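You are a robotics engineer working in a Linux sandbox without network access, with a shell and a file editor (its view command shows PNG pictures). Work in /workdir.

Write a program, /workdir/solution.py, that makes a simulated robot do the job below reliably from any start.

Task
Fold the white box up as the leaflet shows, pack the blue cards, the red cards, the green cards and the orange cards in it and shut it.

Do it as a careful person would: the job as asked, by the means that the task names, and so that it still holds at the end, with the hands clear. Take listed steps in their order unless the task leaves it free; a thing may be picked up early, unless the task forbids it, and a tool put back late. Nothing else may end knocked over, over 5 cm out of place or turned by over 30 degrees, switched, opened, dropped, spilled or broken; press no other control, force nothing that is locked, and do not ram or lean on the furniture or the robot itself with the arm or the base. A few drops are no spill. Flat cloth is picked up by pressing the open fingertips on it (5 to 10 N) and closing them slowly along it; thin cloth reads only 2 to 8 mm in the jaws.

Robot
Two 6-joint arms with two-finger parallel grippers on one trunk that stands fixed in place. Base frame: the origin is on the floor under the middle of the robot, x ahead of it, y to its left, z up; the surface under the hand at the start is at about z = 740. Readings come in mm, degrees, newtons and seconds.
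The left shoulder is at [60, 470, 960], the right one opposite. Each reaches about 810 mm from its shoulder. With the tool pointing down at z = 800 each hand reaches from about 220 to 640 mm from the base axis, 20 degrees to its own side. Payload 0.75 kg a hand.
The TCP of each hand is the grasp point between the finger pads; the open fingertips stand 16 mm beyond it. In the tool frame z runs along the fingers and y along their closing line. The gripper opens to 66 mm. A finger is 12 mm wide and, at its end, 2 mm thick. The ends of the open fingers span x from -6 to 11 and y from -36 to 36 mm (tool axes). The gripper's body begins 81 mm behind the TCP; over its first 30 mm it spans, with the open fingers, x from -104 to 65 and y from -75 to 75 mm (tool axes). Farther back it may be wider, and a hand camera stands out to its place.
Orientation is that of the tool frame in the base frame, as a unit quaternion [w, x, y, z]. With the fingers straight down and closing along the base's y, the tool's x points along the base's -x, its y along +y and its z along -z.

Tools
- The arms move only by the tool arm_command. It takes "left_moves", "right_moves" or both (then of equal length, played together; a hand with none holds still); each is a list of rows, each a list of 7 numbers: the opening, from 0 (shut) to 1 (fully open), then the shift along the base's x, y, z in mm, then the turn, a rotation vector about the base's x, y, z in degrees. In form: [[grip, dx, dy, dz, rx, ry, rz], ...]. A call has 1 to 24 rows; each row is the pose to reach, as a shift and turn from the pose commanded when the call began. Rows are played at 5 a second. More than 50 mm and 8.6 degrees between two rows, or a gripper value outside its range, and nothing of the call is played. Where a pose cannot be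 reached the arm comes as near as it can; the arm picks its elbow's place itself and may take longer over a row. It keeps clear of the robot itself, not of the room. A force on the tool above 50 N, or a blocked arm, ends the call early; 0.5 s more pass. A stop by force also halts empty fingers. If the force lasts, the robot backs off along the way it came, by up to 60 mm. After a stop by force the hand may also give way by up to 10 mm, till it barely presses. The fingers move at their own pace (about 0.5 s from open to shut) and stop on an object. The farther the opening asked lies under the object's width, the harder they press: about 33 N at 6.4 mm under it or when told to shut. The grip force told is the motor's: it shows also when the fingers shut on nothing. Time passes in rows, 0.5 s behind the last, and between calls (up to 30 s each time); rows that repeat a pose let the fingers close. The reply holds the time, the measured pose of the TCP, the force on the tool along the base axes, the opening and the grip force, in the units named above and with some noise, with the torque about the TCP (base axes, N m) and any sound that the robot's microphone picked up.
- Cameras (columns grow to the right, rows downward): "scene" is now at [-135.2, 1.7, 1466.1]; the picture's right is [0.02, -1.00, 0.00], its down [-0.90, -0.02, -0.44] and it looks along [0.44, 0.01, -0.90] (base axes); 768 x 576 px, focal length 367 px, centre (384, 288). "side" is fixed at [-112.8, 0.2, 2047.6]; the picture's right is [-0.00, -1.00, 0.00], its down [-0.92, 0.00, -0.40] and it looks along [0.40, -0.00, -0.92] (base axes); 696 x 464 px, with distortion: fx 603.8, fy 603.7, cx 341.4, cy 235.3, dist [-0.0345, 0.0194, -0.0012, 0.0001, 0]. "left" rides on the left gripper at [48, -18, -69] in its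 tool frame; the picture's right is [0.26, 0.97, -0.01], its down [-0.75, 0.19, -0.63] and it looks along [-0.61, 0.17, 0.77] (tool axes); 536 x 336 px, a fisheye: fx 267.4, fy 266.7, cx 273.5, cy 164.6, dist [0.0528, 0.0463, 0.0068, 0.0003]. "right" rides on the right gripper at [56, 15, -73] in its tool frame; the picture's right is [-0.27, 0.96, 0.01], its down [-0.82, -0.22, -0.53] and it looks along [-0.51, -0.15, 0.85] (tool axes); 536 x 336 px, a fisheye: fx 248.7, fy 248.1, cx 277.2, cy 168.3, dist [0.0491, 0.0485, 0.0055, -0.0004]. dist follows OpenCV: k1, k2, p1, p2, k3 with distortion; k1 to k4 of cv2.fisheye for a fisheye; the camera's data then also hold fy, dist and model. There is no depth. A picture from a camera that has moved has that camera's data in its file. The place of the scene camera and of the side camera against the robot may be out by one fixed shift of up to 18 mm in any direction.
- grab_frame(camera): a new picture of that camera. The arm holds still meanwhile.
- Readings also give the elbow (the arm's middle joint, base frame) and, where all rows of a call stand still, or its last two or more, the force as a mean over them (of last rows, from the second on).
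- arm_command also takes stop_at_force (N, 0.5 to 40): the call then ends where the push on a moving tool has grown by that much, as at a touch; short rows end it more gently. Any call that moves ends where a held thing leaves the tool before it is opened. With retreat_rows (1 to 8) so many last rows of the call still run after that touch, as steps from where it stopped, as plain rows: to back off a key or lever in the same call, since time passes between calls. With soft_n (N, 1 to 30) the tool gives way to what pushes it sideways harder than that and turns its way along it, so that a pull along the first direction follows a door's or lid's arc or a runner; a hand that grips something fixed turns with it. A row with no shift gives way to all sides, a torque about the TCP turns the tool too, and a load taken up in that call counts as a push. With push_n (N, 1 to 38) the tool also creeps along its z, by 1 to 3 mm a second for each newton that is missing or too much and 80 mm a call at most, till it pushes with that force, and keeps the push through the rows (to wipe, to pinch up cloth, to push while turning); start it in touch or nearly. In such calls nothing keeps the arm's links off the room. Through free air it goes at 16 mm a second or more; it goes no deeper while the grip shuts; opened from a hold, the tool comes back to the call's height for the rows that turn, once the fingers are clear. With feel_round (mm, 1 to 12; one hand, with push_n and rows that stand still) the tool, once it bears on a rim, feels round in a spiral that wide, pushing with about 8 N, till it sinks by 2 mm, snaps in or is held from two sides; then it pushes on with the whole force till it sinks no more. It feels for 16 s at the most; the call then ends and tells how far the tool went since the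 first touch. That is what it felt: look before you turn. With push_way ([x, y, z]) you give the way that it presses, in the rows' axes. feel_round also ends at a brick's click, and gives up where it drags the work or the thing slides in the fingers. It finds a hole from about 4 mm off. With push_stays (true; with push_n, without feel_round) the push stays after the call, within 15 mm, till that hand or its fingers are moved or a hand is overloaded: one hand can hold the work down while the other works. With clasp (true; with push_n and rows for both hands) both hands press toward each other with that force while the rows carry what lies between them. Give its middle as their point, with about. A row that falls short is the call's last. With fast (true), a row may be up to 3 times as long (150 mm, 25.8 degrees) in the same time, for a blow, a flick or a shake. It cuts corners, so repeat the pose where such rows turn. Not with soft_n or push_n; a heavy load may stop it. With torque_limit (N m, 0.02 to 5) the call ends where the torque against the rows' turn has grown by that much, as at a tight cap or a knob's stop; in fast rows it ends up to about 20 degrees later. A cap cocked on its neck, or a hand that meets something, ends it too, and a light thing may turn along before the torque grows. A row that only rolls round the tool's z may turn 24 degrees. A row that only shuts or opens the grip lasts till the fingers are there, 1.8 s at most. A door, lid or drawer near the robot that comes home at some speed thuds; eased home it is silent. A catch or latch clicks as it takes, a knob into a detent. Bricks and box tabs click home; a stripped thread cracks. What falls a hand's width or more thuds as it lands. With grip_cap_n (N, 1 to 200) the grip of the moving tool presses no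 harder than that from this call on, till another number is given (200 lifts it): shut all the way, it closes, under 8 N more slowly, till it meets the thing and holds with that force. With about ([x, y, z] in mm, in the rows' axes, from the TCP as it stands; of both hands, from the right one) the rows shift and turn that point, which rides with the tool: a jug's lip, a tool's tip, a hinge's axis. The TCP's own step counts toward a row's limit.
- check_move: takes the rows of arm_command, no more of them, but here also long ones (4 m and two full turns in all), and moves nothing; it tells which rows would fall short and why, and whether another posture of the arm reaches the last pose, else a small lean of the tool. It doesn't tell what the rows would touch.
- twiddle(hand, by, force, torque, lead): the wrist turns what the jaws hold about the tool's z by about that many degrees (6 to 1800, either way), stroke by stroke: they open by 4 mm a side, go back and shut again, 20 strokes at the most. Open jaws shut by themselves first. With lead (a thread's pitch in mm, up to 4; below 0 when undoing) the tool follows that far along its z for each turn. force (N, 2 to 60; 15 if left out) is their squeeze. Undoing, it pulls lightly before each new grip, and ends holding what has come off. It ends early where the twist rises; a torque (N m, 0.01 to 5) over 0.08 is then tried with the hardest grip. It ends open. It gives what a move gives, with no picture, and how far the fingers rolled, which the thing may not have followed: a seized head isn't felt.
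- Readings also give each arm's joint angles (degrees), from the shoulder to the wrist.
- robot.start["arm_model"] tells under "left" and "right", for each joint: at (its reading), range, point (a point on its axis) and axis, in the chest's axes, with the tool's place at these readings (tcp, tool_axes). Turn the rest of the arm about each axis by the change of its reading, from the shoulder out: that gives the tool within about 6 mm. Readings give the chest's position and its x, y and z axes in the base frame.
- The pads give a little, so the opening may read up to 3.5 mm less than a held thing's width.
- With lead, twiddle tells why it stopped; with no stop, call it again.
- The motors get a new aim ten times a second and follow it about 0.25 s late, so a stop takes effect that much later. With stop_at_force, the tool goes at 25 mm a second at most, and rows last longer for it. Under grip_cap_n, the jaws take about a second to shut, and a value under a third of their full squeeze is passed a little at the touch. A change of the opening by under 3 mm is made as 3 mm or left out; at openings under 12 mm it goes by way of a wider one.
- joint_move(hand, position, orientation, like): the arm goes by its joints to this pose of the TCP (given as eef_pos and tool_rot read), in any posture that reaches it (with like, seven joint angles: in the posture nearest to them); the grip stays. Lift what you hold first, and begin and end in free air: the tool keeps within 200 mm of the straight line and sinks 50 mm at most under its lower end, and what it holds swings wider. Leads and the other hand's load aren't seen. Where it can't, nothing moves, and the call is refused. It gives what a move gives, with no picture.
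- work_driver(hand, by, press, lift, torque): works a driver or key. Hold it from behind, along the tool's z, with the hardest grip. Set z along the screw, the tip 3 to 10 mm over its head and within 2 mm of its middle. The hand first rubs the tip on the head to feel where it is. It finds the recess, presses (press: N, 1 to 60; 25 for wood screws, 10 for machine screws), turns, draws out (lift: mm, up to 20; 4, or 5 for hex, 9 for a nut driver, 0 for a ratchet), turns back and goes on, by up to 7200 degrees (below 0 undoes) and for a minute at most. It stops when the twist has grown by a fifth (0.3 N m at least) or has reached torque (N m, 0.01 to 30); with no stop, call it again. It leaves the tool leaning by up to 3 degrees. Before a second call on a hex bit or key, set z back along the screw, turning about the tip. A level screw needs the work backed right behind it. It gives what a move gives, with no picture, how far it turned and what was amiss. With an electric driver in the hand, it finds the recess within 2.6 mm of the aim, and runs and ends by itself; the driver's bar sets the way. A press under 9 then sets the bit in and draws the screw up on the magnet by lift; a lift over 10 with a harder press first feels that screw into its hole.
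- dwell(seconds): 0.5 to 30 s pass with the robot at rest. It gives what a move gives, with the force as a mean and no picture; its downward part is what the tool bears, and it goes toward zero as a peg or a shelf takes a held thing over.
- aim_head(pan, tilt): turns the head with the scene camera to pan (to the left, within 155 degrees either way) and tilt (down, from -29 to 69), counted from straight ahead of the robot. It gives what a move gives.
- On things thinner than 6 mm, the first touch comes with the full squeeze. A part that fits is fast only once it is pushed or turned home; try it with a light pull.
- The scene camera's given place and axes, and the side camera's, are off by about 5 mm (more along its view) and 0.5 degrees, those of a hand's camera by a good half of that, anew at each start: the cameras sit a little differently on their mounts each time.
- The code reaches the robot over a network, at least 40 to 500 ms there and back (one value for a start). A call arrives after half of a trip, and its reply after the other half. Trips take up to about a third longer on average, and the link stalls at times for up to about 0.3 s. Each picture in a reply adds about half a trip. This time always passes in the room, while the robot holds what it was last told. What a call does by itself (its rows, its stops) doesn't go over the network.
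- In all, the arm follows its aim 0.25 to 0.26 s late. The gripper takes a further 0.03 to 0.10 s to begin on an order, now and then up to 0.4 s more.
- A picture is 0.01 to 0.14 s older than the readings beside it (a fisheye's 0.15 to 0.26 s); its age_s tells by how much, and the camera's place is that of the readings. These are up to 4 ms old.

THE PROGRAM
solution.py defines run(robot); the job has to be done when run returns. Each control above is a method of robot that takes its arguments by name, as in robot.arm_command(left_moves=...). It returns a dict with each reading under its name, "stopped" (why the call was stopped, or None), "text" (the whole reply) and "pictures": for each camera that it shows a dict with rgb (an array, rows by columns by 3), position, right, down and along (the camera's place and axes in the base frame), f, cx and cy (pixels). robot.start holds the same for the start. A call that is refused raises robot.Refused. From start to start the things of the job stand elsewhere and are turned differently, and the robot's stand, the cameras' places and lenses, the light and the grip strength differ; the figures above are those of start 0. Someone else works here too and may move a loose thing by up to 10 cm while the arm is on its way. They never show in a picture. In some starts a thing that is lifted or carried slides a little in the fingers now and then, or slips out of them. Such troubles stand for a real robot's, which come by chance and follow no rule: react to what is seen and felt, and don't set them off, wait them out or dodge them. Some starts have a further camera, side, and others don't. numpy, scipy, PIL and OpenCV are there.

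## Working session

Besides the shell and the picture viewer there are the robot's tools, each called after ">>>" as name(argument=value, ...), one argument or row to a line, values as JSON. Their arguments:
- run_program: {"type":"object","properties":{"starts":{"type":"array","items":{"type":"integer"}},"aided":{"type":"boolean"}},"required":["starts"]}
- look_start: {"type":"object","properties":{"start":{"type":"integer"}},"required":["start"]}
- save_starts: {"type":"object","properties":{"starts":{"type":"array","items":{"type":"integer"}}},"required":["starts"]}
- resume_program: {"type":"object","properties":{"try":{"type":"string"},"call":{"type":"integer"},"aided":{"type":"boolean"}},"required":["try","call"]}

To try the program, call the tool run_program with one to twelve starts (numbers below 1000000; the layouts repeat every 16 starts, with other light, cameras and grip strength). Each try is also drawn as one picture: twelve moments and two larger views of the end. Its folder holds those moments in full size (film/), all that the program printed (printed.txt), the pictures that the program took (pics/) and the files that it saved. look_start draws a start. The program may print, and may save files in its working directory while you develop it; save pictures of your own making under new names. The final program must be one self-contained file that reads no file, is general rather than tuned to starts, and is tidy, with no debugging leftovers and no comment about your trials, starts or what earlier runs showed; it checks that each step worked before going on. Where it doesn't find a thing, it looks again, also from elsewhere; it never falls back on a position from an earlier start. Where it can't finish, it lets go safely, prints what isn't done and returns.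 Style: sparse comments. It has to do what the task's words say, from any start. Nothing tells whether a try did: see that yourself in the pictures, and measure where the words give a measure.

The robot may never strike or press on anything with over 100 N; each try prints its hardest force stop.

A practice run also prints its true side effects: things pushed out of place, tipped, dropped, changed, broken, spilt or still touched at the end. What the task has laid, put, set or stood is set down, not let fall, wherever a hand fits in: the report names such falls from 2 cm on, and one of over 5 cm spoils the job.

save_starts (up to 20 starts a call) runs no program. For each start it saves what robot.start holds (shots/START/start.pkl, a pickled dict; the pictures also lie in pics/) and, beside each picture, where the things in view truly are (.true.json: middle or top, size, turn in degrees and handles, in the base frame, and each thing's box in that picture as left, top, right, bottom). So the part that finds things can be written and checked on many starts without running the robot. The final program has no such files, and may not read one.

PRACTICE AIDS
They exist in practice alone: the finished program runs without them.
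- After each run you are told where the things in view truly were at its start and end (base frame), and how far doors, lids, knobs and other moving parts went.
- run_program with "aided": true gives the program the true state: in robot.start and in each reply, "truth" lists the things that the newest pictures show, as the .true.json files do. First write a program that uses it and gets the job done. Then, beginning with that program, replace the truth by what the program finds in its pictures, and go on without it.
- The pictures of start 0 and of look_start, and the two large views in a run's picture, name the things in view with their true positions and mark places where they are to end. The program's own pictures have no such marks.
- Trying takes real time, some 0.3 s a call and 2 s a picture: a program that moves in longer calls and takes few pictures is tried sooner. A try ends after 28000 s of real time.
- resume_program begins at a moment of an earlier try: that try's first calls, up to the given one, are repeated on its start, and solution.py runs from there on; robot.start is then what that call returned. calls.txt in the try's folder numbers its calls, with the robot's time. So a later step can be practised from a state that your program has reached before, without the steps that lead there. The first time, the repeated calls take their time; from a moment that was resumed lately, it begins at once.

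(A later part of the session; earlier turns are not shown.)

```bash
cd /workdir && cat src/e_steps.py
```

```text
# ----------------------------------------------------------------- the job

class Job(Bench):
    # panel: (width, angle to fold to, least angle at rest, place along the crease,
    #         stance of the folding hand, point and stance of the holding hand)
    FLAPS = {
        'far side': (49.2, 140, 55, -55, (6, -24, 90), (-45, -35), (-15, 30, 30)),
        'near side': (49.2, 140, 55, 50, (-6, -20, 90), (66, 66), (0, 32, 30)),
        'far wing': (41.9, 178, 75, 18, (6, 28, -90), (-45, 205), (-15, -30, -30)),
        'near wing': (41.9, 178, 75, 8, (-6, 20, -90), (78, 198), (0, -34, 0)),
        'flap': (41.0, 126, 42, 0, (0, 10, 0), (0, 150), (-5, -30, 0)),
    }
    # ear: (stance of the folding hand, point and stance of the holding hand)
    EARS = {
        'near front ear': ((2, -15, 90), (-58, 50), (0, 22, 90)),
        'near back ear': ((2, 35, -90), (-56, -28), (0, -12, -90)),
        'far front ear': ((0, -25, 90), (60, 50), (0, 30, 90)),
        'far back ear': ((-12, 38, -90), (60, -25), (0, -18, -90)),
    }
    tilt = 2.3

    def steps(self):
        """Each step: what it is, how it is done, how it is checked, and what these two take."""
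        def folds(action, names):
            return [(f'folding the {name}', action, self.is_folded, name) for name in names]

        return [('finding the box', self.calibrate, None),
                ('laying the box ready', self.lay_ready, None, -75, 30),
                *folds(self.fold_flap, ('far side', 'near side')),
                *folds(self.fold_ear, self.EARS),
                ('raising the front wall', self.raise_front, self.is_raised),
                ('locking the inner wall', self.lock_front, self.is_locked),
                *folds(self.fold_flap, ('far wing', 'near wing', 'flap')),
                *((f'packing the {colour} cards', self.pack, self.is_packed, colour)
                  for colour in HUES),
                ('lifting the back wall', self.raise_back, self.is_back_raised),
                ('shutting the lid', self.shut, self.is_shut)]

    def insist(self, what, action, check, *args, tries=5):
        def attempt(call, *args):
            try:
                return call(*args) in (None, True)
            except (Trouble, self.rig.robot.Refused, ValueError, cv2.error) as trouble:
                print(f'{what}: {trouble}')
                DBG('TROUBLE', what, trouble, TRUTH())
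                if call != self.let_go:
                    attempt(self.let_go)
                return False

        for _ in range(tries):
            smooth = attempt(action, *args)
            if attempt(check, *args) if check else smooth:
                CKPT(self, what)
                return
            DBG('AGAIN', what)
        raise Unfinished(what)

    def lay_ready(self, y=-75, spare=0, reach=(415, 426)):
        edge = np.polyval(self.table_edge, (y + 25) * self.lid_arm.side)
        self.slide_box(np.clip(edge + 108, *reach), y, spare)

    def is_folded(self, name):
        shapes = [{name: angle} for angle in range(0, 125, 4)]
        if name in self.FLAPS:
            self.look(shapes)
            return self.box.angles[name] > self.FLAPS[name][2]
        self.look(shapes, [{PANELS[name][0]: angle} for angle in range(58, 83, 4)])
        return self.box.angles[name] > 70

    # --------------------------------------------- sides, wings and lid flap

    def on_panel(self, name, point, gap, force=(0, 0, 0), level=False):
        """The outer fingertip of the folding hand on a point.

        At the table's near edge the hand is held almost level: the inner fingertip
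        then rests on the board and keeps the outer one from dropping over that edge.
        """
        stance = self.FLAPS[name][4]
        finger = np.sign(attitude(*stance)[:, 1] @ crease(name)[1])
        if level and 'near' in name:
            stance = (-self.tilt, *stance[1:])
        return self.aim(point, stance, gap, finger, force)

    def pry(self, name, arm, holder):
        """Lifts a panel off the table by its cut edge."""
        def edge(height):
            return self.spot(name, np.degrees(np.arcsin(min(1, height / width))), width, place)

        def low(off, force=(0, 0, 0)):
            return self.on_panel(name, start + off * out, 58 + off, force, level=True)

        width, _, _, place, stance, *_ = self.FLAPS[name]
        (start, out, _), height = edge(0), width * sin(28)
        finger, squeeze = np.sign(attitude(*stance)[:, 1] @ out), 26 if name == 'flap' else 22
        self.move({arm: self.way(arm, low(7).moved(10 * UP))})
        self.move({arm: [low(7, -4 * UP), low(0, -6 * UP - 4 * out), low(0, -6 * UP - squeeze * out)],
                   holder: [holder.aim] * 5 + [self.push(holder, (squeeze - 8) * out - 30 * UP)]},
                  step=3)
        SHOW(self, 'in', arm, finger)
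        first, risen, lift = self.tip(arm, finger), 0, 2
        for k in range(14):
            point, along, across = edge(max(0, risen) + 6.5)
            self.move({arm: [self.on_panel(name, point, 58, lift * across - squeeze * along)]}, 3)
            tip = self.tip(arm, finger)
            before, risen = risen, tip[2] - max(-1, first[2])
            if risen > height or (first - tip) @ out > 18:
                break
            if k == 0 or risen < before + 3:
                lift = min(13, lift + 1.8)
        if 'near' in name and before < 5:
            self.tilt += 0.8 if (first - tip) @ out > 10 else -0.8
        SHOW(self, 'pried %d %.0f %.1f' % (k, lift, self.tilt), arm, finger)
        (point, along, _), lower = edge(height), edge(height / 2)[0]
        self.move({arm: [self.on_panel(name, point, 58, -3 * along),
                         *(self.on_panel(name, lower + off * out, 64) for off in (2, 12)),
                         low(7, -3 * UP)],
                   holder: [self.push(holder, -28 * UP)]}, step=8)
        self.locate()
        DBG('located', ERR(self))

    def fold_flap(self, name):
        def arc(angle, force):
            point, along, across = self.spot(name, angle, width - 13 * (angle >= 80), place)
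            push = across * min(1, angle / 100 + 0.2) - along * (angle < 50)
            return self.on_panel(name, point - 10 * UP * (angle < 80),
                                 np.interp(angle, (50, 135), (64, 24)), force * push)

        width, most, _, place, _, *held = self.FLAPS[name]
        arm, holder = [self.front_arm, self.lid_arm][::1 if 'side' in name else -1]
        if name in ('near wing', 'flap'):
            self.slide_box(402, -170)
        else:
            self.lay_ready(-75 if 'side' in name else -125)
        start, out, _ = self.spot(name, 0, width, place)
        self.hold(holder, *held)
        if self.box.angles[name] < 9:
            self.pry(name, arm, holder)
        else:
            self.move({arm: self.way(arm, self.on_panel(name, start + 7 * out + 5 * UP, 64))})
        self.move({arm: [self.on_panel(name, start, 62, -3 * UP - 7 * out, level=True),
                         *(arc(a, 5) for a in np.linspace(18, most, 9))]}, step=6)
        SHOW(self, 'folded', arm)
        self.move({arm: [arc(a, 0) for a in np.linspace(most, most / 2 - 12, 6)]}, step=10)
        self.box.angles[name] = most / 2
        self.withdraw(arm, holder)

    # ------------------------------------------------------------------ ears

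    def fold_ear(self, name):
        """Sweeps an ear round and pinches it flat on its side, so that it springs back square."""
        def at(angle, depth, gap, side, force=0):
            point, _, across = self.spot(name, angle, 33, 4 * s, depth, **{PANELS[name][0]: side})
            return self.aim((*point[:2], 31), stance, gap, finger, force * across * [1, 1, 0])

        stance, *held = self.EARS[name]
        arm, holder = [self.front_arm, self.lid_arm][::1 if 'front' in name else -1]
        s = ENDS[name.split()[0]]
        finger = -s * np.sign(attitude(*stance)[0, 1])
        self.lay_ready()
        self.hold(holder, *held, gap=60, force=30)
        self.move({arm: self.way(arm, at(0, -28, 5, 66))})
        self.move({arm: [at(0, -12, 5, 83, 1), at(15, -12, 5, 83, 3), at(40, -12, 20, 83, 2)]}, 8)
        self.move({arm: [at(60, -10, 40, 80, 1.5), at(90, -9, 60, 72, 1.5)]}, step=8)
        self.move({arm: [at(115, -8, 58, 72, 1), at(140, -5, 40, 80)]}, step=8)
        self.move({arm: [at(160, -2, 26, 80), at(172, -1.5, 4, 81)]}, step=5, rest=3)
        SHOW(self, 'pinch', arm, finger)
        self.move({arm: [at(160, -2, 26, 80), at(140, -5, 45, 80), at(115, -8, 58, 72),
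                         at(90, -9, 60, 68), at(70, -10, 60, 66)]}, step=8)
        self.box.angles[name] = 90
        self.withdraw(arm, holder)

    # ------------------------------------------------------------ front wall

    FRONTS = [{'front': front, 'top': top, 'inner': inner}
              for front in (0, 8, 16, 24, 30, 36, 42, 48, 56, 66, 78, 90)
              for top, inner in ((0, 0), (16, 2), (32, 4), (45, 4), (58, 4), (70, 4), (82, 4),
                                 (10, 82), (55, 56), (82, 56), (84, 96))]

    def on_side(self, u, gap, height=3, finger=0, force=0):
        return self.aim((u, 25, height), (0, 22, 90), gap, finger, -force * UP)

    def take_side(self):
        """Pinches the near side upright and pins the box to the table by it."""
        arm, side = self.lid_arm, self.on_side
        self.move({arm: self.way(arm, side(-116, 52, 78), 100)}, step=30)
        self.confirm()
        self.move({arm: [side(-116, 52, 6)]})
        self.move({arm: [side(-98, 44, 3, -1, 6), side(-104, 8, 3, -1, 6), side(-106, 0, force=6),
                         side(-106, 0, force=28)]}, step=4, rest=1)
        SHOW(self, 'side', arm)
        expect(arm.gap > 0.7, 'the near side is not between the fingers')
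        slack, self.box.angles['near side'] = self.box.angles['near side'], 90
        self.locate()
        DBG('located', ERR(self))
        self.box.angles['near side'] = slack

    def free_side(self):
        arm, side = self.lid_arm, self.on_side
        self.move({arm: [side(-106, 0, 4)]}, rest=1)
        self.move({arm: [side(-106, 14, 7)]}, rest=1)
        self.move({arm: [side(-106, 14, 17), side(-114, 48, 23)]}, step=6, rest=1)
        self.withdraw(arm)

    def raise_front(self):
        """Stands the front wall up and creases the inner wall so that it stays bent over."""
        def push(front, top=0, force=3):
            reach = np.interp(front, (45, 80), (52, 44))
            point, along, across = self.spot('top', top, reach, front=front)
            return self.aim(point + [0, 3.5, -9], (0, np.interp(front, (50, 90), (-22, -5)), 0), 64,
                            -1, force * across - 4 * along * (front < 45))

        arm, holder = self.front_arm, self.lid_arm
        self.lay_ready(-125)
        self.take_side()
        self.move({arm: self.way(arm, self.aim((0, -194, 12), (0, -22, 0), 64, -1))})
        self.move({holder: [self.on_side(-106, 0), self.on_side(-106, 0, 25)],
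                   arm: [self.aim((0, -192, 0), (0, -22, 0), 64, -1)]}, step=6)
        self.work_against(holder, arm, [push(6, force=0), push(8, force=0)], 4)
        SHOW(self, 'under', arm, -1)
        self.move({holder: [self.on_side(-106, 0), self.on_side(-106, 0, force=28)]}, step=6)
        self.work_against(holder, arm, [push(a) for a in (15, 22, 30, 38)], 5)
        SHOW(self, 'lifted', arm, -1)
        self.work_against(holder, arm, [push(a, force=2) for a in range(50, 91, 10)], 8)
        for force in (5, 9, 13):
            self.work_against(holder, arm, [push(90, 32, force)], 4, 1)
            SHOW(self, 'broken', arm, -1)
            if self.tip(arm, -1)[1] > -55:
                break
        self.crease_top(arm, holder)
        self.move({arm: self.rise(arm, 115)}, step=15)
        self.free_side()

    def crease_top(self, arm, holder):
        """Takes the inner wall, lays the front wall back by it and presses the two together."""
        def handle(front, lean, gap=0):
            point = self.spot('front', front, 49.3, 40, 0)[0]
            return self.aim(point + [0, 30 * sin(lean), 30 * cos(lean)], (0, lean, 0), gap)

        def press(top, lean, gap, force=0):
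            point, _, across = self.spot('top', top, 32, 40, front=0)
            return self.aim(point, (0, lean, 0), gap, -1, force * across)

        self.work_against(holder, arm, [handle(72, 15, 40)], 8)
        self.move({arm: [handle(72, 15)]}, rest=3)
        SHOW(self, 'grip', arm)
        if arm.gap > 0.7:
            self.move({arm: [handle(a, 38 - 0.3 * a) for a in (60, 45, 30, 15, 0)]}, step=7)
            SHOW(self, 'laid', arm)
            self.move({arm: [press(130, 36, 14), press(145, 20, 26, 3), press(160, 5, 28, 6),
                             press(175, 0, 28, 8)]}, step=5, rest=1)
            SHOW(self, 'over', arm, -1)
            self.move({arm: [press(top, 0, 38) for top in (170, 145, 120, 90)]}, step=8)
            self.box.angles.update(front=20, top=82, inner=4)

    def is_raised(self):
        self.look(self.FRONTS)
        return self.box.angles['front'] > 10 and self.box.angles['top'] > 60

    def lock_front(self):
        """Rolls the inner wall over the ears while both sides are kept upright."""
        arm, holder = self.front_arm, self.lid_arm
        self.lay_ready(-125)
        self.take_side()
        self.square_corner(arm, holder)
        if self.roll_in(arm, holder) and self.flatten(arm, holder):
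            self.press_home(arm)
        self.move({arm: [self.push(arm, -8 * UP)]}, grip_cap_n=200)
        self.free_side()
        self.move({arm: [arm.aim.moved(3 * UP), arm.aim.moved(3 * UP, gap=OPEN)]}, rest=3)
        self.move({arm: self.rise(arm, 100)}, step=10)

    def square_corner(self, arm, holder):
        """One finger stands the far side up, the other the front wall, whose top traps the ears."""
        def corner(u, angle, inward=0, forward=0):
            _, v, z = self.spot('front', angle, 49.3, depth=0)[0]
            return self.aim((u, v - 7.5, z - 19), (0, 0, -40), 64, -1, (-inward, forward, 0))

        self.move({arm: self.way(arm, self.aim((100, -146, 8), (0, 0, -40), 64, -1), 100)})
        self.work_against(holder, arm, [corner(100, 28), corner(99, 40, 0, 2.5),
                                        corner(98, 52, 0, 3.5), corner(73, 52, 6, 3.5)], 5, 1)
        SHOW(self, 'side', arm, 1)
        self.work_against(holder, arm, [corner(73, 70, 4.5, 8), corner(73, 90, 3, 10)], 5, 1)
        SHOW(self, 'corner', arm, -1)
        self.work_against(holder, arm, [
            corner(73, 90, 0, 8), self.aim((73, -87, 32), (-24, -25, -50), 66, -1, (0, 8, 0)),
            self.aim((71, -83.5, 32), (0, -38, 0), 66, -1, (0, 8, 0))], 6)
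        SHOW(self, 'swung', arm, -1)

    def roll_in(self, arm, holder):
        """One finger backs the front wall while the other turns the inner wall down onto it."""
        def roll(v, z, forward, down):
            span = v + 83.5, max(0, z - 31)
            return self.aim((70, v, z), (0, -heading(span), 0), norm(span), 1, (0, forward, -down))

        self.work_against(holder, arm, [roll(-48, 68, 8, 0), roll(-49.5, 54, 7.5, 2)], 5, 1)
        SHOW(self, 'backed', arm, 1)
        self.work_against(holder, arm, [roll(-49, 44, 7, 7), roll(-51, 36, 5, 9),
                                        roll(-55, 29, 3, 7)], 4, 1)
        SHOW(self, 'rolled', arm, 1)
        return self.tip(arm, 1)[2] < 42 and arm.gap < 42

    def flatten(self, arm, holder):
        """Squeezes the inner wall upright by its edge; rocking eases its tabs over the floor."""
        def foot(lean, gap, force, height=3):
            aim = self.aim((26, width - 82, height), (0, lean, 0), max(gap, width + 0.3 * lean), 1)
            return aim.moved(gap=gap, force=-force * UP)

        for _ in range(9):
            width = min(arm.gap, 28)
            for force in (9, 14, 20):
                self.work_against(holder, arm, [foot(12, width + 12, force)], 5)
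                SHOW(self, 'low', arm, 1)
                if self.tip(arm, 1)[2] < 5:
                    break
            width = np.clip(width - 3, 9, 23)
            self.move({arm: [foot(12, width + 4, 8)] * 2 + [foot(12, 0, 8)]}, step=5, rest=2)
            SHOW(self, 'sq', arm, 1)
            width = max(9, arm.gap - 6)
            self.move({arm: [foot(lean, 0, 3, 6.5 - lean / 4) for lean in range(10, -1, -1)]}, rest=1)
            SHOW(self, 'rock', arm, 1)
            if arm.gap < 10:
                return arm.gap > 5
        return False

    def press_home(self, arm):
        """Pinches the double wall and strokes it down till the tabs click into their slots."""
        def wall(height, gap, force=0):
            return self.aim((26, -78.2, height), (0, 0, 0), gap, force=-force * UP)

        self.move({arm: [wall(5, 0)]}, rest=5, grip_cap_n=6)
        SHOW(self, 'eased', arm)
        for squeeze in (10, 18, 200):
            self.move({arm: [arm.aim.moved(2 * UP, gap=14)]}, rest=2)
            self.move({arm: [wall(24, 14)]}, step=6)
            self.move({arm: [wall(24, 0)]}, rest=4, grip_cap_n=squeeze)
            for force in (14, 22, 29, 35, 40):
                self.move({arm: [wall(21, 0, force)]}, rest=2)
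                SHOW(self, 'push %d %d' % (squeeze, force), arm)
                if self.rig.clicks >= 2 or self.tip(arm)[2] < 15:
                    break
            self.move({arm: [wall(self.tip(arm)[2], 0)]})
            if self.rig.clicks >= 2:
                break
        self.box.angles.update({'front': 90, 'top': 84, 'inner': 96,
                                'near side': 90, 'far side': 90})

    def is_locked(self):
        self.look(self.FRONTS, *([{f'{end} side': a} for a in range(62, 95, 4)] for end in ENDS))
        if self.box.angles['front'] < 80:
            self.rig.clicks = 0
        return self.rig.clicks > 0

    # --------------------------------------------------------------- packing

    def pack(self, colour):
        """The packs go in two stacks of two."""
        self.lay_ready(-25, reach=(400, 418))
        self.find_packs()
        below = [apply(inv(self.box.pose), pack.place + UP * pack.size[2])
                 for pack in self.packed.values()]
        u = (-40, 40, 40, -40)[len(below)]
        level = max([BOARD] + [top[2] for top in below if top[0] * u > 0])
        goal = frame(apply(self.box.pose, (u, 0, level)), rot(UP * heading(self.box.pose[:, 1])))
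        self.carry_pack(colour, goal, 64)
        self.packed[colour] = self.packs.pop(colour)

    def is_packed(self, colour):
        self.park()
        view = self.locate()
        KEEP('packed', view=view, box=self.box, colour=colour, packed=self.packed)
        pack = self.packed.pop(colour, None)
        if pack and shows_colour(view, self.box, pack, colour):
            self.packed[colour] = pack
            DBG('lies', PERR(self, colour, pack))
        return colour in self.packed

    # ------------------------------------------------------------------- lid

    LIDS = [{'back': back, 'lid': lid, 'flap': 88 if lid > 70 else 60} for back, lid in (
        (0, 0), (12, 0), (24, 0), (36, 0), (48, 0), (12, 20), (30, 20), (48, 20), (48, 35),
        (48, 48), (60, 50), (72, 55), (82, 62), (85, 72), (87, 80), (88, 86), (89, 92))]

    def raise_back(self):
        """Breaks the back wall's crease by lifting the lid by its flap."""
        def by_flap(angle, force=0, gap=0):
            point, _, across = self.spot('back', angle, 202, depth=0)
            lean = 20 - 0.7 * angle
            return self.aim(point + [0, 20 * sin(lean), 20 * cos(lean)], (0, lean, 0), gap,
                            force=force * across)

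        arm, holder = self.lid_arm, self.front_arm
        self.lay_ready(-25, reach=(400, 418))
        stack = max(pack.place[2] + pack.size[2] for pack in self.packed.values())
        self.hold(holder, (-40, -20), (-10, -30, 0), 0, 22, stack - self.box.pose[2, 3])
        self.move({arm: self.way(arm, by_flap(0, gap=44), 110)})
        self.move({arm: [by_flap(0)]}, rest=2)
        expect(arm.gap > 0.7, 'the flap is not between the fingers')
        self.move({arm: [by_flap(a, 1) for a in range(10, 61, 10)]}, step=12)
        SHOW(self, 'raised', arm)
        self.move({arm: [by_flap(a) for a in (50, 40, 30, 22)]}, step=14)
        self.move({arm: [arm.aim.moved(gap=60)]}, rest=2)
        self.box.angles['back'] = 18
        self.withdraw(arm, holder, height=135)

    def is_back_raised(self):
        self.look(self.LIDS)
        return self.spot('lid', self.box.angles['lid'], 153)[0][2] > 35

    def shut(self):
        """Pushes the lid over and tucks its flap in; the hands take turns at backing the box."""
        def behind(back, lid, force=(0, 0, 0), off=0):
            if back + lid < 89:
                edge = self.spot('lid', lid, 153, back=back)[0]
                return self.aim(edge + [0, off - 4, -22], (0, 40, 0),
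                                np.clip(edge[2] - 80, 0, 64), -1)
            point = self.spot('lid', lid, 55, depth=-3 - off, back=back)[0]
            lean = np.degrees(np.arccos(max(cos(40), (83.5 - point[1]) / 64)))
            return self.aim(point, (0, lean, 0), 64, -1, force)

        def front(v, z, force=(0, 0, 0), lean=45):
            return self.aim((0, v - 3.5, z - 7), (0, -lean, 90), 60, force=force)

        def on_flap(angle, force):
            return front(*self.spot('flap', angle, 28, 0, -3, back=90, lid=64)[0][1:], (0, force, 0))

        arm, helper = self.lid_arm, self.front_arm
        back, lid = self.box.angles['back'], self.box.angles['lid']
        self.move({arm: [behind(back, lid, off=45).moved(70 * UP)],
                   helper: [front(-125, 130), front(-115, 75)]}, step=30)
        self.confirm()
        if lid < 76:
            lid = min(lid, 58)
            self.move({arm: [behind(back, lid, off=45)], helper: [front(-95, 42)]})
            self.move({helper: [front(-84, 42)]}, step=4)
            self.move({arm: [behind(a, lid) for a in (*np.arange(back, 85, 10), 88, 90)]}, step=12)
            SHOW(self, 'upright', arm, -1)
            self.move({arm: [behind(90, a, (0, -2.5 * cos(a), -2.5 * sin(a)))
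                             for a in np.linspace(lid, 64, 7)]}, step=5)
            for down in (2.3, 3.3, 4.3, 5.5, 7, 8.5):
                self.move({arm: [behind(90, 64, (0, -1.1, -down))]})
                _, v, z = self.tip(arm, -1)
                SHOW(self, 'ajar %.0f' % heading((z - 50.6, 81.5 - v)), arm, 1)
                if heading((z - 50.6, 81.5 - v)) > 62:
                    break
            self.move({helper: [front(-125, 50), front(-120, 100), on_flap(40, 0)]})
            self.move({helper: [on_flap(60 + 8.4 * k, 0.8 * k) for k in range(6)],
                       arm: [behind(90, 64, (0, -1 - 0.6 * k, -down)) for k in range(6)]}, rest=2)
            SHOW(self, 'tuck', helper)
            self.move({helper: [front(-67, z, (0, 4, 0)) for z in (84, 78, 72, 67, 64, 64)],
                       arm: [behind(90, a, (0, -4, -down - 0.7)) for a in (66, 69, 72, 75, 78, 80)]},
                      rest=1)
            SHOW(self, 'in', arm, 1)
            self.move({helper: [front(-80, 66), front(-95, 72), front(-95, 95)],
                       arm: [behind(90, 80, (0, 0, -down - 0.7))]})
        self.move({helper: [front(-50, 105, lean=35)]})
        self.move({helper: [front(-50, 72, (0, 0, -2), 35)]}, step=6)
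        self.move({arm: [behind(90, 64, off=40)]}, step=10)
        for force in (3, 6, 10, 14):
            self.move({helper: [front(-50, 59, (0, 0, -force), 35)]}, step=3, rest=1)
            SHOW(self, 'shut', helper)
            if self.tip(helper)[2] < 55:
                break
        self.move({helper: [front(-50, z, lean=35) for z in (60, 75, 100)]}, step=6)
        self.box.angles.update(self.LIDS[-1])

    def is_shut(self):
        wings = [f'{end} wing' for end in ENDS]
        self.look(self.LIDS, *([{wing: a} for a in (90, 45, 30, 15, 0)] for wing in wings))
        angles = self.box.angles
        return angles['back'] + angles['lid'] > 175 and min(map(angles.get, wings)) > 60


def run(robot):
    job = Job(robot)
    steps = job.steps()
    try:
        while steps:
            job.insist(*steps[0])
            steps.pop(0)
    except Unfinished:
        print('Not done:', ', '.join(step[0] for step in steps))
    try:
        job.park()
    except Trouble as trouble:
        print(f'parking the hands: {trouble}')
```

```bash
cd /workdir && cat src/d_job.py
```

```text
# --------------------------------------------------------- the work bench

class Bench:
    """Keeps track of the box and the packs, and moves the hands about them."""

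    def __init__(self, robot):
        self.rig = Rig(robot)
        self.box = self.lid_arm = self.front_arm = self.table_edge = None
        self.packs, self.packed = {}, {}

    def move(self, paths, step=25, rest=0, **options):
        self.rig.move(paths, step, rest, **options)

    def aim(self, *args, **options):
        return Aim.at(self.box.pose, *args, **options)

    def spot(self, name, angle, out, along=0, depth=-BOARD / 2, **others):
        """In the box frame: a point of a panel, the panel's outward direction and its normal."""
        pose = Box(np.eye(4), self.box.angles).bent({**others, name: angle}).frames()[name]
        point, outward, axis = crease(name)
        return (apply(pose, point + out * outward + along * abs(axis) + depth * UP),
                pose[:3, :3] @ outward, pose[:3, 2])

    def tip(self, arm, finger=0):
        side = finger * np.sign(np.linalg.det(self.box.pose))
        return apply(inv(self.box.pose) @ arm.pose, TIP + [0, side * arm.gap / 2, 0])

    def raised(self, aim, height):
        return aim.moved(UP * max(0, self.box.pose[2, 3] + height + TIP[2] - aim.pose[2, 3]))

    def rise(self, arm, height=85):
        return [arm.aim.moved(), self.raised(arm.aim, height)]

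    def way(self, arm, aim, height=85):
        return [*self.rise(arm, height), self.raised(aim, height), aim]

    def push(self, arm, force):
        return arm.aim.moved(force=self.box.pose[:3, :3] @ force)

    def work_against(self, holder, arm, aims, step, rest=0):
        """Moves one hand while the holding hand counters its sideways push on the box."""
        def counter(aim):
            force = -1.3 * aim.force * [1, 1, 0]
            twist = np.cross(apply(aim.pose, TIP) - apply(pose, TIP), force)[2]
            return Aim(pose, holder.aim.gap, force + holder.aim.force * UP, twist)

        pose, rows = holder.aim.pose, arm.rows(aims, step)
        self.move({arm: rows, holder: [*map(counter, rows)]}, rest=rest)

    def park(self, *arms):
        for arm in self.rig.arms.values():
            arm.trim = np.zeros(6)
        self.move({arm: [Aim.at(np.eye(4), (250, 400 * arm.side, 960), (0, 0, 0), OPEN)]
                   for arm in arms or self.rig.arms.values()}, step=30)

    def post(self, arm, out=1):
        """Where a hand waits at its end of the box, looking along it."""
        s = 1 if arm is self.lid_arm else -1
        return self.aim((0, 87 + 213 * s + (60 * s - 20) * out, 160), (0, 0, -90 * s), OPEN)

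    def withdraw(self, *arms, height=100):
        for arm in arms:
            if norm(difference(self.post(arm).pose, arm.aim.pose)) > 20:
                self.move({arm: [*self.rise(arm, height), self.post(arm)]}, step=30)

    def let_go(self):
        arms = self.rig.arms.values()
        self.move({arm: [arm.aim.moved(gap=min(OPEN, arm.gap + 20) if arm.gap > 1 else 0)]
                   for arm in arms}, rest=3, grip_cap_n=200)
        if self.box:
            self.move({arm: self.rise(arm, 130) for arm in arms}, step=15)

    def survey(self):
        self.park()
        for pan in (0, 25, -25):
            self.rig.take(self.rig.robot.aim_head(pan=pan, tilt=52))
            self.box = find_blank(self.rig.view('scene'))
            if self.box:
                break
        if pan:
            self.rig.take(self.rig.robot.aim_head(pan=0, tilt=52))
        expect(self.box, 'the flat box is nowhere to be seen')
        order = HANDS if np.linalg.det(self.box.pose) > 0 else HANDS[::-1]
        self.lid_arm, self.front_arm = (self.rig.arms[hand] for hand in order)
        DBG('survey', self.box.pose[:3, 3], heading(self.box.pose[:, 0]), TRUTH())

    def calibrate(self):
        """Uses the flat blank as a target to bring the arms and the cameras into one frame."""
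        self.survey()
        sights = self.sight(self.front_arm, -1, -70) + self.sight(self.lid_arm, 1, 170)
        view = self.rig.view('scene')
        expect(agreement(view, self.box).mean() > 0.2, 'the box was moved')
        told = inv(self.rig.head_error) @ view.pose
        view.pivot, view.doubt = self.box.pose[:3, 3], (20, 0.6)
        Fit([view], self.box, [1e-3] * 6)
        pose = self.adjust(sights)
        self.rig.head_error = pose @ inv(self.box.pose) @ view.pose @ inv(told)
        self.box, view.pose = Box(pose), self.rig.head_error @ told
        self.table_edge = table_front(view, pose[2, 3])
        KEEP('cal', view=view, box=self.box)
        DBG('table', np.array(self.table_edge) * [100, 1], pose[:3, 3], ERR(self))

    def sight(self, arm, s, v):
        """In several postures: the arm's joint readings, and its tool as seen against the blank."""
        stops = [((-30, v, 110), (-15, 15 * s, 0)),
                 ((60, v, 70), (-15, 30 * s, 45 * s)),
                 ((50, v + 30 * s, 60), (-5, 35 * s, 90 * s)),
                 ((-90, v, 70), (-10, 20 * s, 90 * s)),
                 ((-70, v + 50 * s, 60), (0, 5 * s, 0)),
                 ((-20, v - 30 * s, 90), (-25, 20 * s, -45 * s)),
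                 ((-30, v + 30 * s, 80), (-10, 10 * s, -90 * s))]
        x, y, z = apply(self.box.pose, (0, v, 0))
        mirror = self.lid_arm.side
        over = frame((np.clip(x, 380, 430), y - mirror * v, z), np.diag([1, mirror, 1]))
        error, sights = np.eye(4), []
        for k, (point, stance) in enumerate(stops):
            aim = Aim.at(over, point, stance, OPEN)
            if k and arm.strain(aim) > 45:
                continue
            self.move({arm: [aim]}, step=30, rest=2)
            view = self.rig.picture(arm.hand)
            if k == 0:
                arm.mount = frame(finger_shift(view, arm.reading))
            camera = arm.mount @ inv(arm.reading) @ view.pose
            view.pose = error @ arm.pose @ camera
            view.pivot, view.doubt = arm.pose[:3, 3], (12, 3)
            fit = Fit([view], self.box, [1e-3] * 6, reaches=(40, 30, 16, 8, 5, 3))
            KEEP('sight', view=view, box=self.box, counts=fit.counts, total=fit.total, spread=fit.spread, agree=agreement(view, self.box).mean())
            if fit.counts[0] > 60 and fit.spread[6:9].max() < 1:
                seen = view.pose @ inv(camera)
                error = frame(difference(seen, arm.pose)[:3])
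                sights.append((arm, arm.measured, inv(self.box.pose) @ seen))
        self.park(arm)
        DBG('sights', arm.hand, len(sights), arm.mount[:3, 3])
        expect(len(sights) >= 3, f'the {arm.hand} camera did not find the box')
        return sights

    def adjust(self, sights):
        """Finds the joints' offsets that suit the sights; returns the blank's true pose."""
        centre = self.box.pose[:3, 3]
        prior = np.array([20, 20, 20, 0.3, 0.3, 2] + [0.6, 0.8, 0.8, 2, 2, 2, 0.35, 0.35, 0.35] * 2)
        level = np.r_[0, 0, 0, np.degrees(np.cross(self.box.pose[:3, 2], UP)), np.zeros(18)]

        def misfits(x):
            pose, rows = nudge(x[:6], centre) @ self.box.pose, []
            for arm, q, seen in sights:
                own = x[6:].reshape(2, 9)[HANDS.index(arm.hand)]
                tool = arm.forward(q + own[:6]) @ frame(axes=rot(own[6:]))
                rows.append(difference(pose @ seen, tool) / [1.3, 1.3, 1.3, 0.3, 0.3, 0.3])
            return np.r_[np.ravel(rows), (x - level) / prior]

        x = least_squares(misfits, level, loss='soft_l1', f_scale=2, x_scale=prior).x
        DBG('adjust', x, misfits(x)[:-24].reshape(-1, 6).std(0))
        for arm, own in zip(self.rig.arms.values(), x[6:].reshape(2, 9)):
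            arm.q = arm.q - arm.offset + own[:6]
            arm.offset, arm.mount = own[:6], frame(axes=rot(own[6:])) @ arm.mount
            arm.aim = Aim(arm.forward(arm.q), arm.aim.gap)
        return nudge(x[:6], centre) @ self.box.pose

    def locate(self, shapes=()):
        """Finds the box again in the head camera's picture; returns that picture."""
        def fitted(box):
            return Fit([view], box, (10, 10, 0.01, 0.01, 0.01, 3)).box

        view = self.rig.view('scene')
        box = fitted(self.box)
        if agreement(view, box).mean() < 0.3 or norm(difference(box.pose, self.box.pose)) > 10:
            for guess in map(self.box.bent, ({}, *shapes[::1 + len(shapes) // 9])):
                box = max(box, fitted(guess), fitted(search(view, guess, range(-45, 46, 3))),
                          key=lambda b: agreement(view, b).sum())
        self.box = box
        return view

    def confirm(self):
        """With a hand about to touch the box: is it still where it was?"""
        known = self.box
        view = self.locate()
        change = difference(self.box.pose, known.pose)
        KEEP('confirm', view=view, box=self.box, known=known)
        expect(norm(change[:2]) < 7 and abs(change[5]) < 3, 'the box was moved')
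        self.box = known

    def look(self, *choices):
        """Measures the box and its creases; each choice lists the shapes that a part may have."""
        arms = self.front_arm, self.lid_arm
        self.withdraw(*arms)
        views = [self.locate(*choices[:1])]
        self.move({arm: [self.post(arm, 0)] for arm in arms}, step=30, rest=2)
        views += map(self.rig.view, HANDS)
        self.move({arm: [self.post(arm)] for arm in arms}, step=30)
        KEEP('look', views=views, box=self.box, choices=choices)
        doubt = (3, 3, 0.01, 0.01, 0.01, 1)
        self.box = Fit(views, self.box, doubt, reaches=(5, 3, 2)).box
        for shapes in choices:
            self.box = max(map(self.box.bent, shapes), key=lambda box: sum(
                (agreement(view, box) + 0.4).sum() for view in views))
            hinges = {name: 4 for name in shapes[0] if name != 'top'}
            self.box = Fit(views, self.box, doubt, hinges, (5, 3, 2)).box
        DBG('look', [int(100 * agreement(view, self.box).mean()) for view in views], ERR(self))
        expect(agreement(views[0], self.box).mean() > 0.1, 'the box does not look as it should')

    def hold(self, arm, point, stance, gap=0, force=28, height=BOARD):
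        """Pins the box to the table; fingertips set apart also keep it from turning."""
        self.move({arm: self.way(arm, self.aim((*point, 75), stance, gap), 100)}, step=30)
        self.confirm()
        down = self.aim((*point, height), stance, gap)
        self.move({arm: [down.moved(UP * 12), down.moved(UP * 5), down,
                         down.moved(force=-force * UP)]}, step=18)

    def slide_box(self, x, y, spare=0):
        """Brings the box, square to the robot, to a place where both arms can work on it."""
        for slack in (1, 1.3, 1.7, 2.2):
            pose = self.box.pose
            step = np.r_[x, y * self.lid_arm.side, 0, 0, 0, 0] - np.r_[
                pose[:2, 3], 0, 0, 0, heading(pose[:, 0])]
            if max(-step[0] / 6, step[0] / 9, abs(step[1]) / 12, abs(step[5]) / 4.5) < slack:
                return
            goal = nudge(step, pose[:3, 3]) @ pose
            if norm(step[:2]) > 25 or spare:
                self.clear_way(goal, spare)
            if self.box.angles['front'] > 80:
                self.slide_by_wall(self.front_arm, (-30, -78.2, 22), (-15, 0, 0), goal)
            elif self.box.angles['near side'] > 50:
                self.slide_by_wall(self.lid_arm, (-108.5, 15, 16), (0, 22, 90), goal, splay=10)
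            else:
                self.slide_by_ends(goal)
            self.box, spare = Box(goal, self.box.angles), 0
            self.look()
        raise Trouble('the box did not slide')

    def slide_by_ends(self, goal):
        """Takes the flat blank along between two fingertips that press on its ends."""
        def ends(arm, s):
            choices = [[Aim.at(pose, (0, 70.7 + 253.8 * s, 0), (-lean, 12 * s, 0), 64, s)
                        for pose in (self.box.pose, goal)] for lean in (0, 8, 16, 24)]
            return min(choices, key=lambda aims: sum(map(arm.strain, aims)))

        hovers, slides = {}, {}
        for arm, s in (self.lid_arm, 1), (self.front_arm, -1):
            (a, b), out = ends(arm, s), s * self.box.pose[:3, 1]
            hovers[arm] = self.way(arm, a.moved(8 * out + 60 * UP), 110)
            slides[arm] = [a.moved(7 * out + 8 * UP), a.moved(6 * out, force=-4 * UP),
                           a.moved(force=-4 * UP), a.moved(force=-4 * UP - 4 * out),
                           *(a.moved(force=-down * UP - 8 * out) for down in (4, 3, 2, 1)),
                           *(a.moved(height * UP, force=-8 * out) for height in range(7)),
                           *(a.toward(b, t).moved(7 * UP, force=-8 * out)
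                             for t in np.linspace(0, 1, 14)),
                           b.moved(force=-8 * out), b.moved(force=-4 * out), b.moved(8 * out)]
        self.move(hovers, step=30)
        self.confirm()
        self.move(slides, step=15)
        self.move({arm: self.rise(arm, 110) for arm in slides})

    def slide_by_wall(self, arm, point, stance, goal, splay=0):
        def straddle(pose):
            return Aim.at(pose, np.subtract(point, (splay, 0, 0)), stance, 40 + splay)

        self.move({arm: self.way(arm, self.raised(straddle(self.box.pose), 72), 100)}, step=30)
        self.confirm()
        self.move({arm: [straddle(self.box.pose)]}, step=15)
        self.move({arm: [Aim.at(self.box.pose, point, stance, 0)]}, step=4, rest=2)
        expect(0.7 < arm.gap < 13, 'the wall is not between the fingers')
        self.move({arm: [Aim.at(goal, point, stance, 0)]}, step=12)
        self.move({arm: [straddle(goal)]}, step=4, rest=2)
        self.move({arm: self.rise(arm)})

    # ------------------------------------------------------------- packs

    def find_packs(self):
        wanted = [colour for colour in HUES if colour not in self.packed]
        self.packs = {}
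        self.park()
        for pan in (0, 30, -30):
            if pan:
                self.rig.take(self.rig.robot.aim_head(pan=pan, tilt=52))
            view = self.rig.view('scene') if pan else self.locate()
            taken = [pack.place for pack in (*self.packed.values(), *self.packs.values())]
            self.packs.update(spot_packs(view, self.box, wanted, taken))
            KEEP('packs', view=view, box=self.box, packs=self.packs, taken=taken, wanted=wanted)
            wanted = [colour for colour in wanted if colour not in self.packs]
            if not wanted:
                break
        if pan:
            self.rig.take(self.rig.robot.aim_head(pan=0, tilt=52))
        DBG('packs', *[PERR(self, c, p) for c, p in self.packs.items()], *wanted)

    def clear_way(self, goal, spare):
        """Sets aside the packs that lie where the box is to go."""
        known = self.box.pose
        self.find_packs()
        expect(norm(difference(self.box.pose, known)) < 8, 'the box was moved')
        shape = np.vstack(Box(np.eye(4), self.box.angles).corners())
        if self.box.angles['near side'] <= 50:
            shape = np.vstack([shape, (0, -197, 0), (0, 338, 0)])
        ground = np.vstack([apply(pose, shape)
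                            for pose in (known, goal, goal @ frame((0, spare, 0)))])
        for colour in sorted(self.packs, key=lambda c: -abs(self.packs[c].place[1])):
            if overlap(self.packs[colour].footprint(20 if spare else 8), ground):
                self.carry_pack(colour, self.free_place(colour, ground), 30)
                self.park()

    def free_place(self, colour, ground):
        pack = self.packs[colour]
        arm = self.arm_for(pack)
        others = [ground] + [p.footprint() for c, p in self.packs.items() if c != colour]
        places = [(x, y * arm.side, self.box.pose[2, 3])
                  for x in range(290, 581, 10) for y in range(250, 441, 10)
                  if x > np.polyval(self.table_edge, y * arm.side) + 55]
        for place in sorted(places, key=lambda p: norm(p - pack.place)):
            room = Pack(frame(place), pack.scale).footprint(27)
            if not any(overlap(room, other) for other in others):
                return frame(place)
        raise Trouble(f'there is no room to set the {colour} cards aside')

    def arm_for(self, pack):
        return self.rig.arms['left' if pack.place[1] > 0 else 'right']

    @staticmethod
    def on_pack(pose, lean, gap=OPEN, height=0):
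        return Aim.at(pose, (-7 * sin(lean), 0, 5 + height), (lean, 0, 0), gap)

    @staticmethod
    def swing(start, end):
        """From one aim to another, turning about the vertical alone so that a pack stays level."""
        step = (end.numbers() - start.numbers()) * [1, 1, 1, 0, 0, 1]
        return [Aim(nudge(step * t, start.pose[:3, 3]) @ start.pose, 0)
                for t in np.linspace(0, 1, 6)]

    def plan_carry(self, arm, start, end, height):
        """The easiest way to carry a pack by its long sides: (start, end, lean), or None."""
        def ways(pose):
            ahead = heading(pose[:3, 3] - arm.points[1])
            return [p for p in (pose, pose @ frame(axes=rot(UP * 180)))
                    if abs(heading(p[:, 0])) < 160 and abs(heading(p[:, 0]) - ahead) < 165]

        best, plan = np.inf, None
        for a, b, lean in product(ways(start), ways(end), range(-20 if height > 50 else -35, 31, 5)):
            strains = [*map(arm.strain, self.swing(self.on_pack(a, lean), self.on_pack(b, lean)))]
            cost = 2 * abs(lean) + max(strains) + strains[0] + strains[-1]
            if max(strains) < 90 and cost < best:
                best, plan = cost, (a, b, lean)
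        return plan

    def inspect(self, arm, colour):
        """Measures a pack with the camera of the hand that hovers over it."""
        view, pack = self.rig.view(arm.hand), self.packs[colour]
        KEEP('inspect', view=view, pack=pack, colour=colour, box=self.box)
        yaw = heading(pack.pose[:, 0])
        pack = fit_pack(view, pack.place, yaw + np.arange(-90, 90, 5), 24, 2, (0.93, 1, 1.07), 0.01)
        score = pack.score
        pack = fit_pack(view, pack.place, heading(pack.pose[:, 0]) + np.arange(-4, 5), 5, 1)
        DBG('inspect', round(score * 100), PERR(self, colour, pack))
        expect(score > 1.4, f'the {colour} cards were moved')
        change = difference(pack.pose, self.packs[colour].pose)
        self.packs[colour] = pack
        return norm(change[:2]) < 12 and abs(change[5]) < 15

    def bring_near(self, arm, colour):
        """Moves a far pack toward the shoulder, if need be with the fingertips hooked behind it."""
        def blocked(shift):
            swept = np.vstack([pack.footprint(), pack.footprint(20) + shift])
            return sum(overlap(swept, other) for other in others)

        def hook(place):
            lean = np.interp(norm((arm.points[1] - place)[:2]), (540, 690), (0, 36))
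            return Aim.at(frame(place), UP * 6,
                          (lean * cos(home), lean * sin(home), 10 * arm.side), 0)

        pack = self.packs[colour]
        home = heading(arm.points[1] - pack.place)
        others = self.box.corners() + [p.footprint() for c, p in self.packs.items() if c != colour]
        shift = min((rot(UP * (home + turn)) @ [length, 0, 0] for length in (90, 70)
                     for turn in (0, 15, -15, 30, -30, 45, -45)), key=blocked)
        goal, way = frame(shift) @ pack.pose, unit(shift)
        if self.plan_carry(arm, pack.pose, goal, 8):
            return self.carry_pack(colour, goal, 8)
        edge = ((pack.footprint() - pack.place) @ way).min()
        aims = [hook(pack.place + s * way) for s in np.arange(edge - 30, edge + norm(shift), 6)]
        aims = [aim for aim in aims if arm.strain(aim) < 125]
        expect(aims, f'the {colour} cards are out of reach')
        DBG('hook', colour, shift, len(aims))
        self.move({arm: self.way(arm, aims[0].moved(UP * 25), 70)}, step=30)
        self.move({arm: [*aims, aims[-1].moved(UP * 30 - 8 * way)]}, step=8)
        self.move({arm: self.rise(arm)})
        self.find_packs()

    def take_pack(self, arm, colour, goal, height):
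        for _ in range(6):
            expect(colour in self.packs, f'the {colour} cards are nowhere to be seen')
            plan = self.plan_carry(arm, self.packs[colour].pose, goal, height)
            if not plan:
                self.bring_near(arm, colour)
                continue
            start, end, lean = plan
            DBG('grasp', colour, heading(start[:, 0]), heading(end[:, 0]), lean)
            back = np.interp(lean, (-35, -10, 30), (100, 15, 55))
            hover = self.on_pack(start @ frame((-back, 0, 0)), max(lean, -10), height=55)
            self.move({arm: self.way(arm, hover, 70)}, step=30, rest=2)
            if self.inspect(arm, colour):
                break
        else:
            raise Trouble(f'the {colour} cards are out of reach')
        pack = self.packs[colour]
        turn = wrap(heading(pack.pose[:, 0]) - heading(start[:, 0]), 180)
        grasp = self.on_pack(frame(pack.place, start[:3, :3] @ rot(UP * turn)), lean)
        self.move({arm: [grasp.moved(UP * 45), grasp.moved(UP * 22)]}, step=12)
        self.rig.settle(arm)
        self.move({arm: [grasp]}, step=6)
        SHOW(self, 'down', arm)
        expect(arm.pose[2, 3] < grasp.pose[2, 3] + 7, f'a finger landed on the {colour} cards')
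        self.move({arm: [grasp.moved(gap=0)]}, rest=3)
        expect(44 < arm.gap < 64, f'the {colour} cards are not between the fingers')
        return end, lean

    def carry_pack(self, colour, goal, height):
        """Takes a pack and sets it down at a goal, coming to it at that height over the table."""
        def check():
            expect(arm.gap > width - 4, f'the {colour} cards slipped out of the fingers')

        def carry_to(down):
            self.move({arm: [self.raised(arm.aim, height + 5)]}, step=12)
            check()
            self.move({arm: self.swing(arm.aim, self.raised(down, height + 5))}, step=20)
            self.rig.settle(arm)
            check()
            self.move({arm: [down, down.moved(force=-3 * UP)]}, step=8)
            SHOW(self, 'set', arm)
            check()
            expect(arm.pose[2, 3] < down.pose[2, 3] + 16, f'the {colour} cards caught on something')

        arm = self.arm_for(self.packs[colour])
        end, lean = self.take_pack(arm, colour, goal, height)
        width, source = arm.gap, arm.aim
        try:
            carry_to(self.on_pack(end, lean, 0))
        except Trouble:
            check()
            carry_to(source)
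            raise
        self.move({arm: [arm.aim.moved(gap=min(OPEN, width + 8))]}, rest=3)
        self.move({arm: self.rise(arm)}, step=15)
        self.packs[colour] = Pack(end, (width + 1.2) / PACK[1])
```

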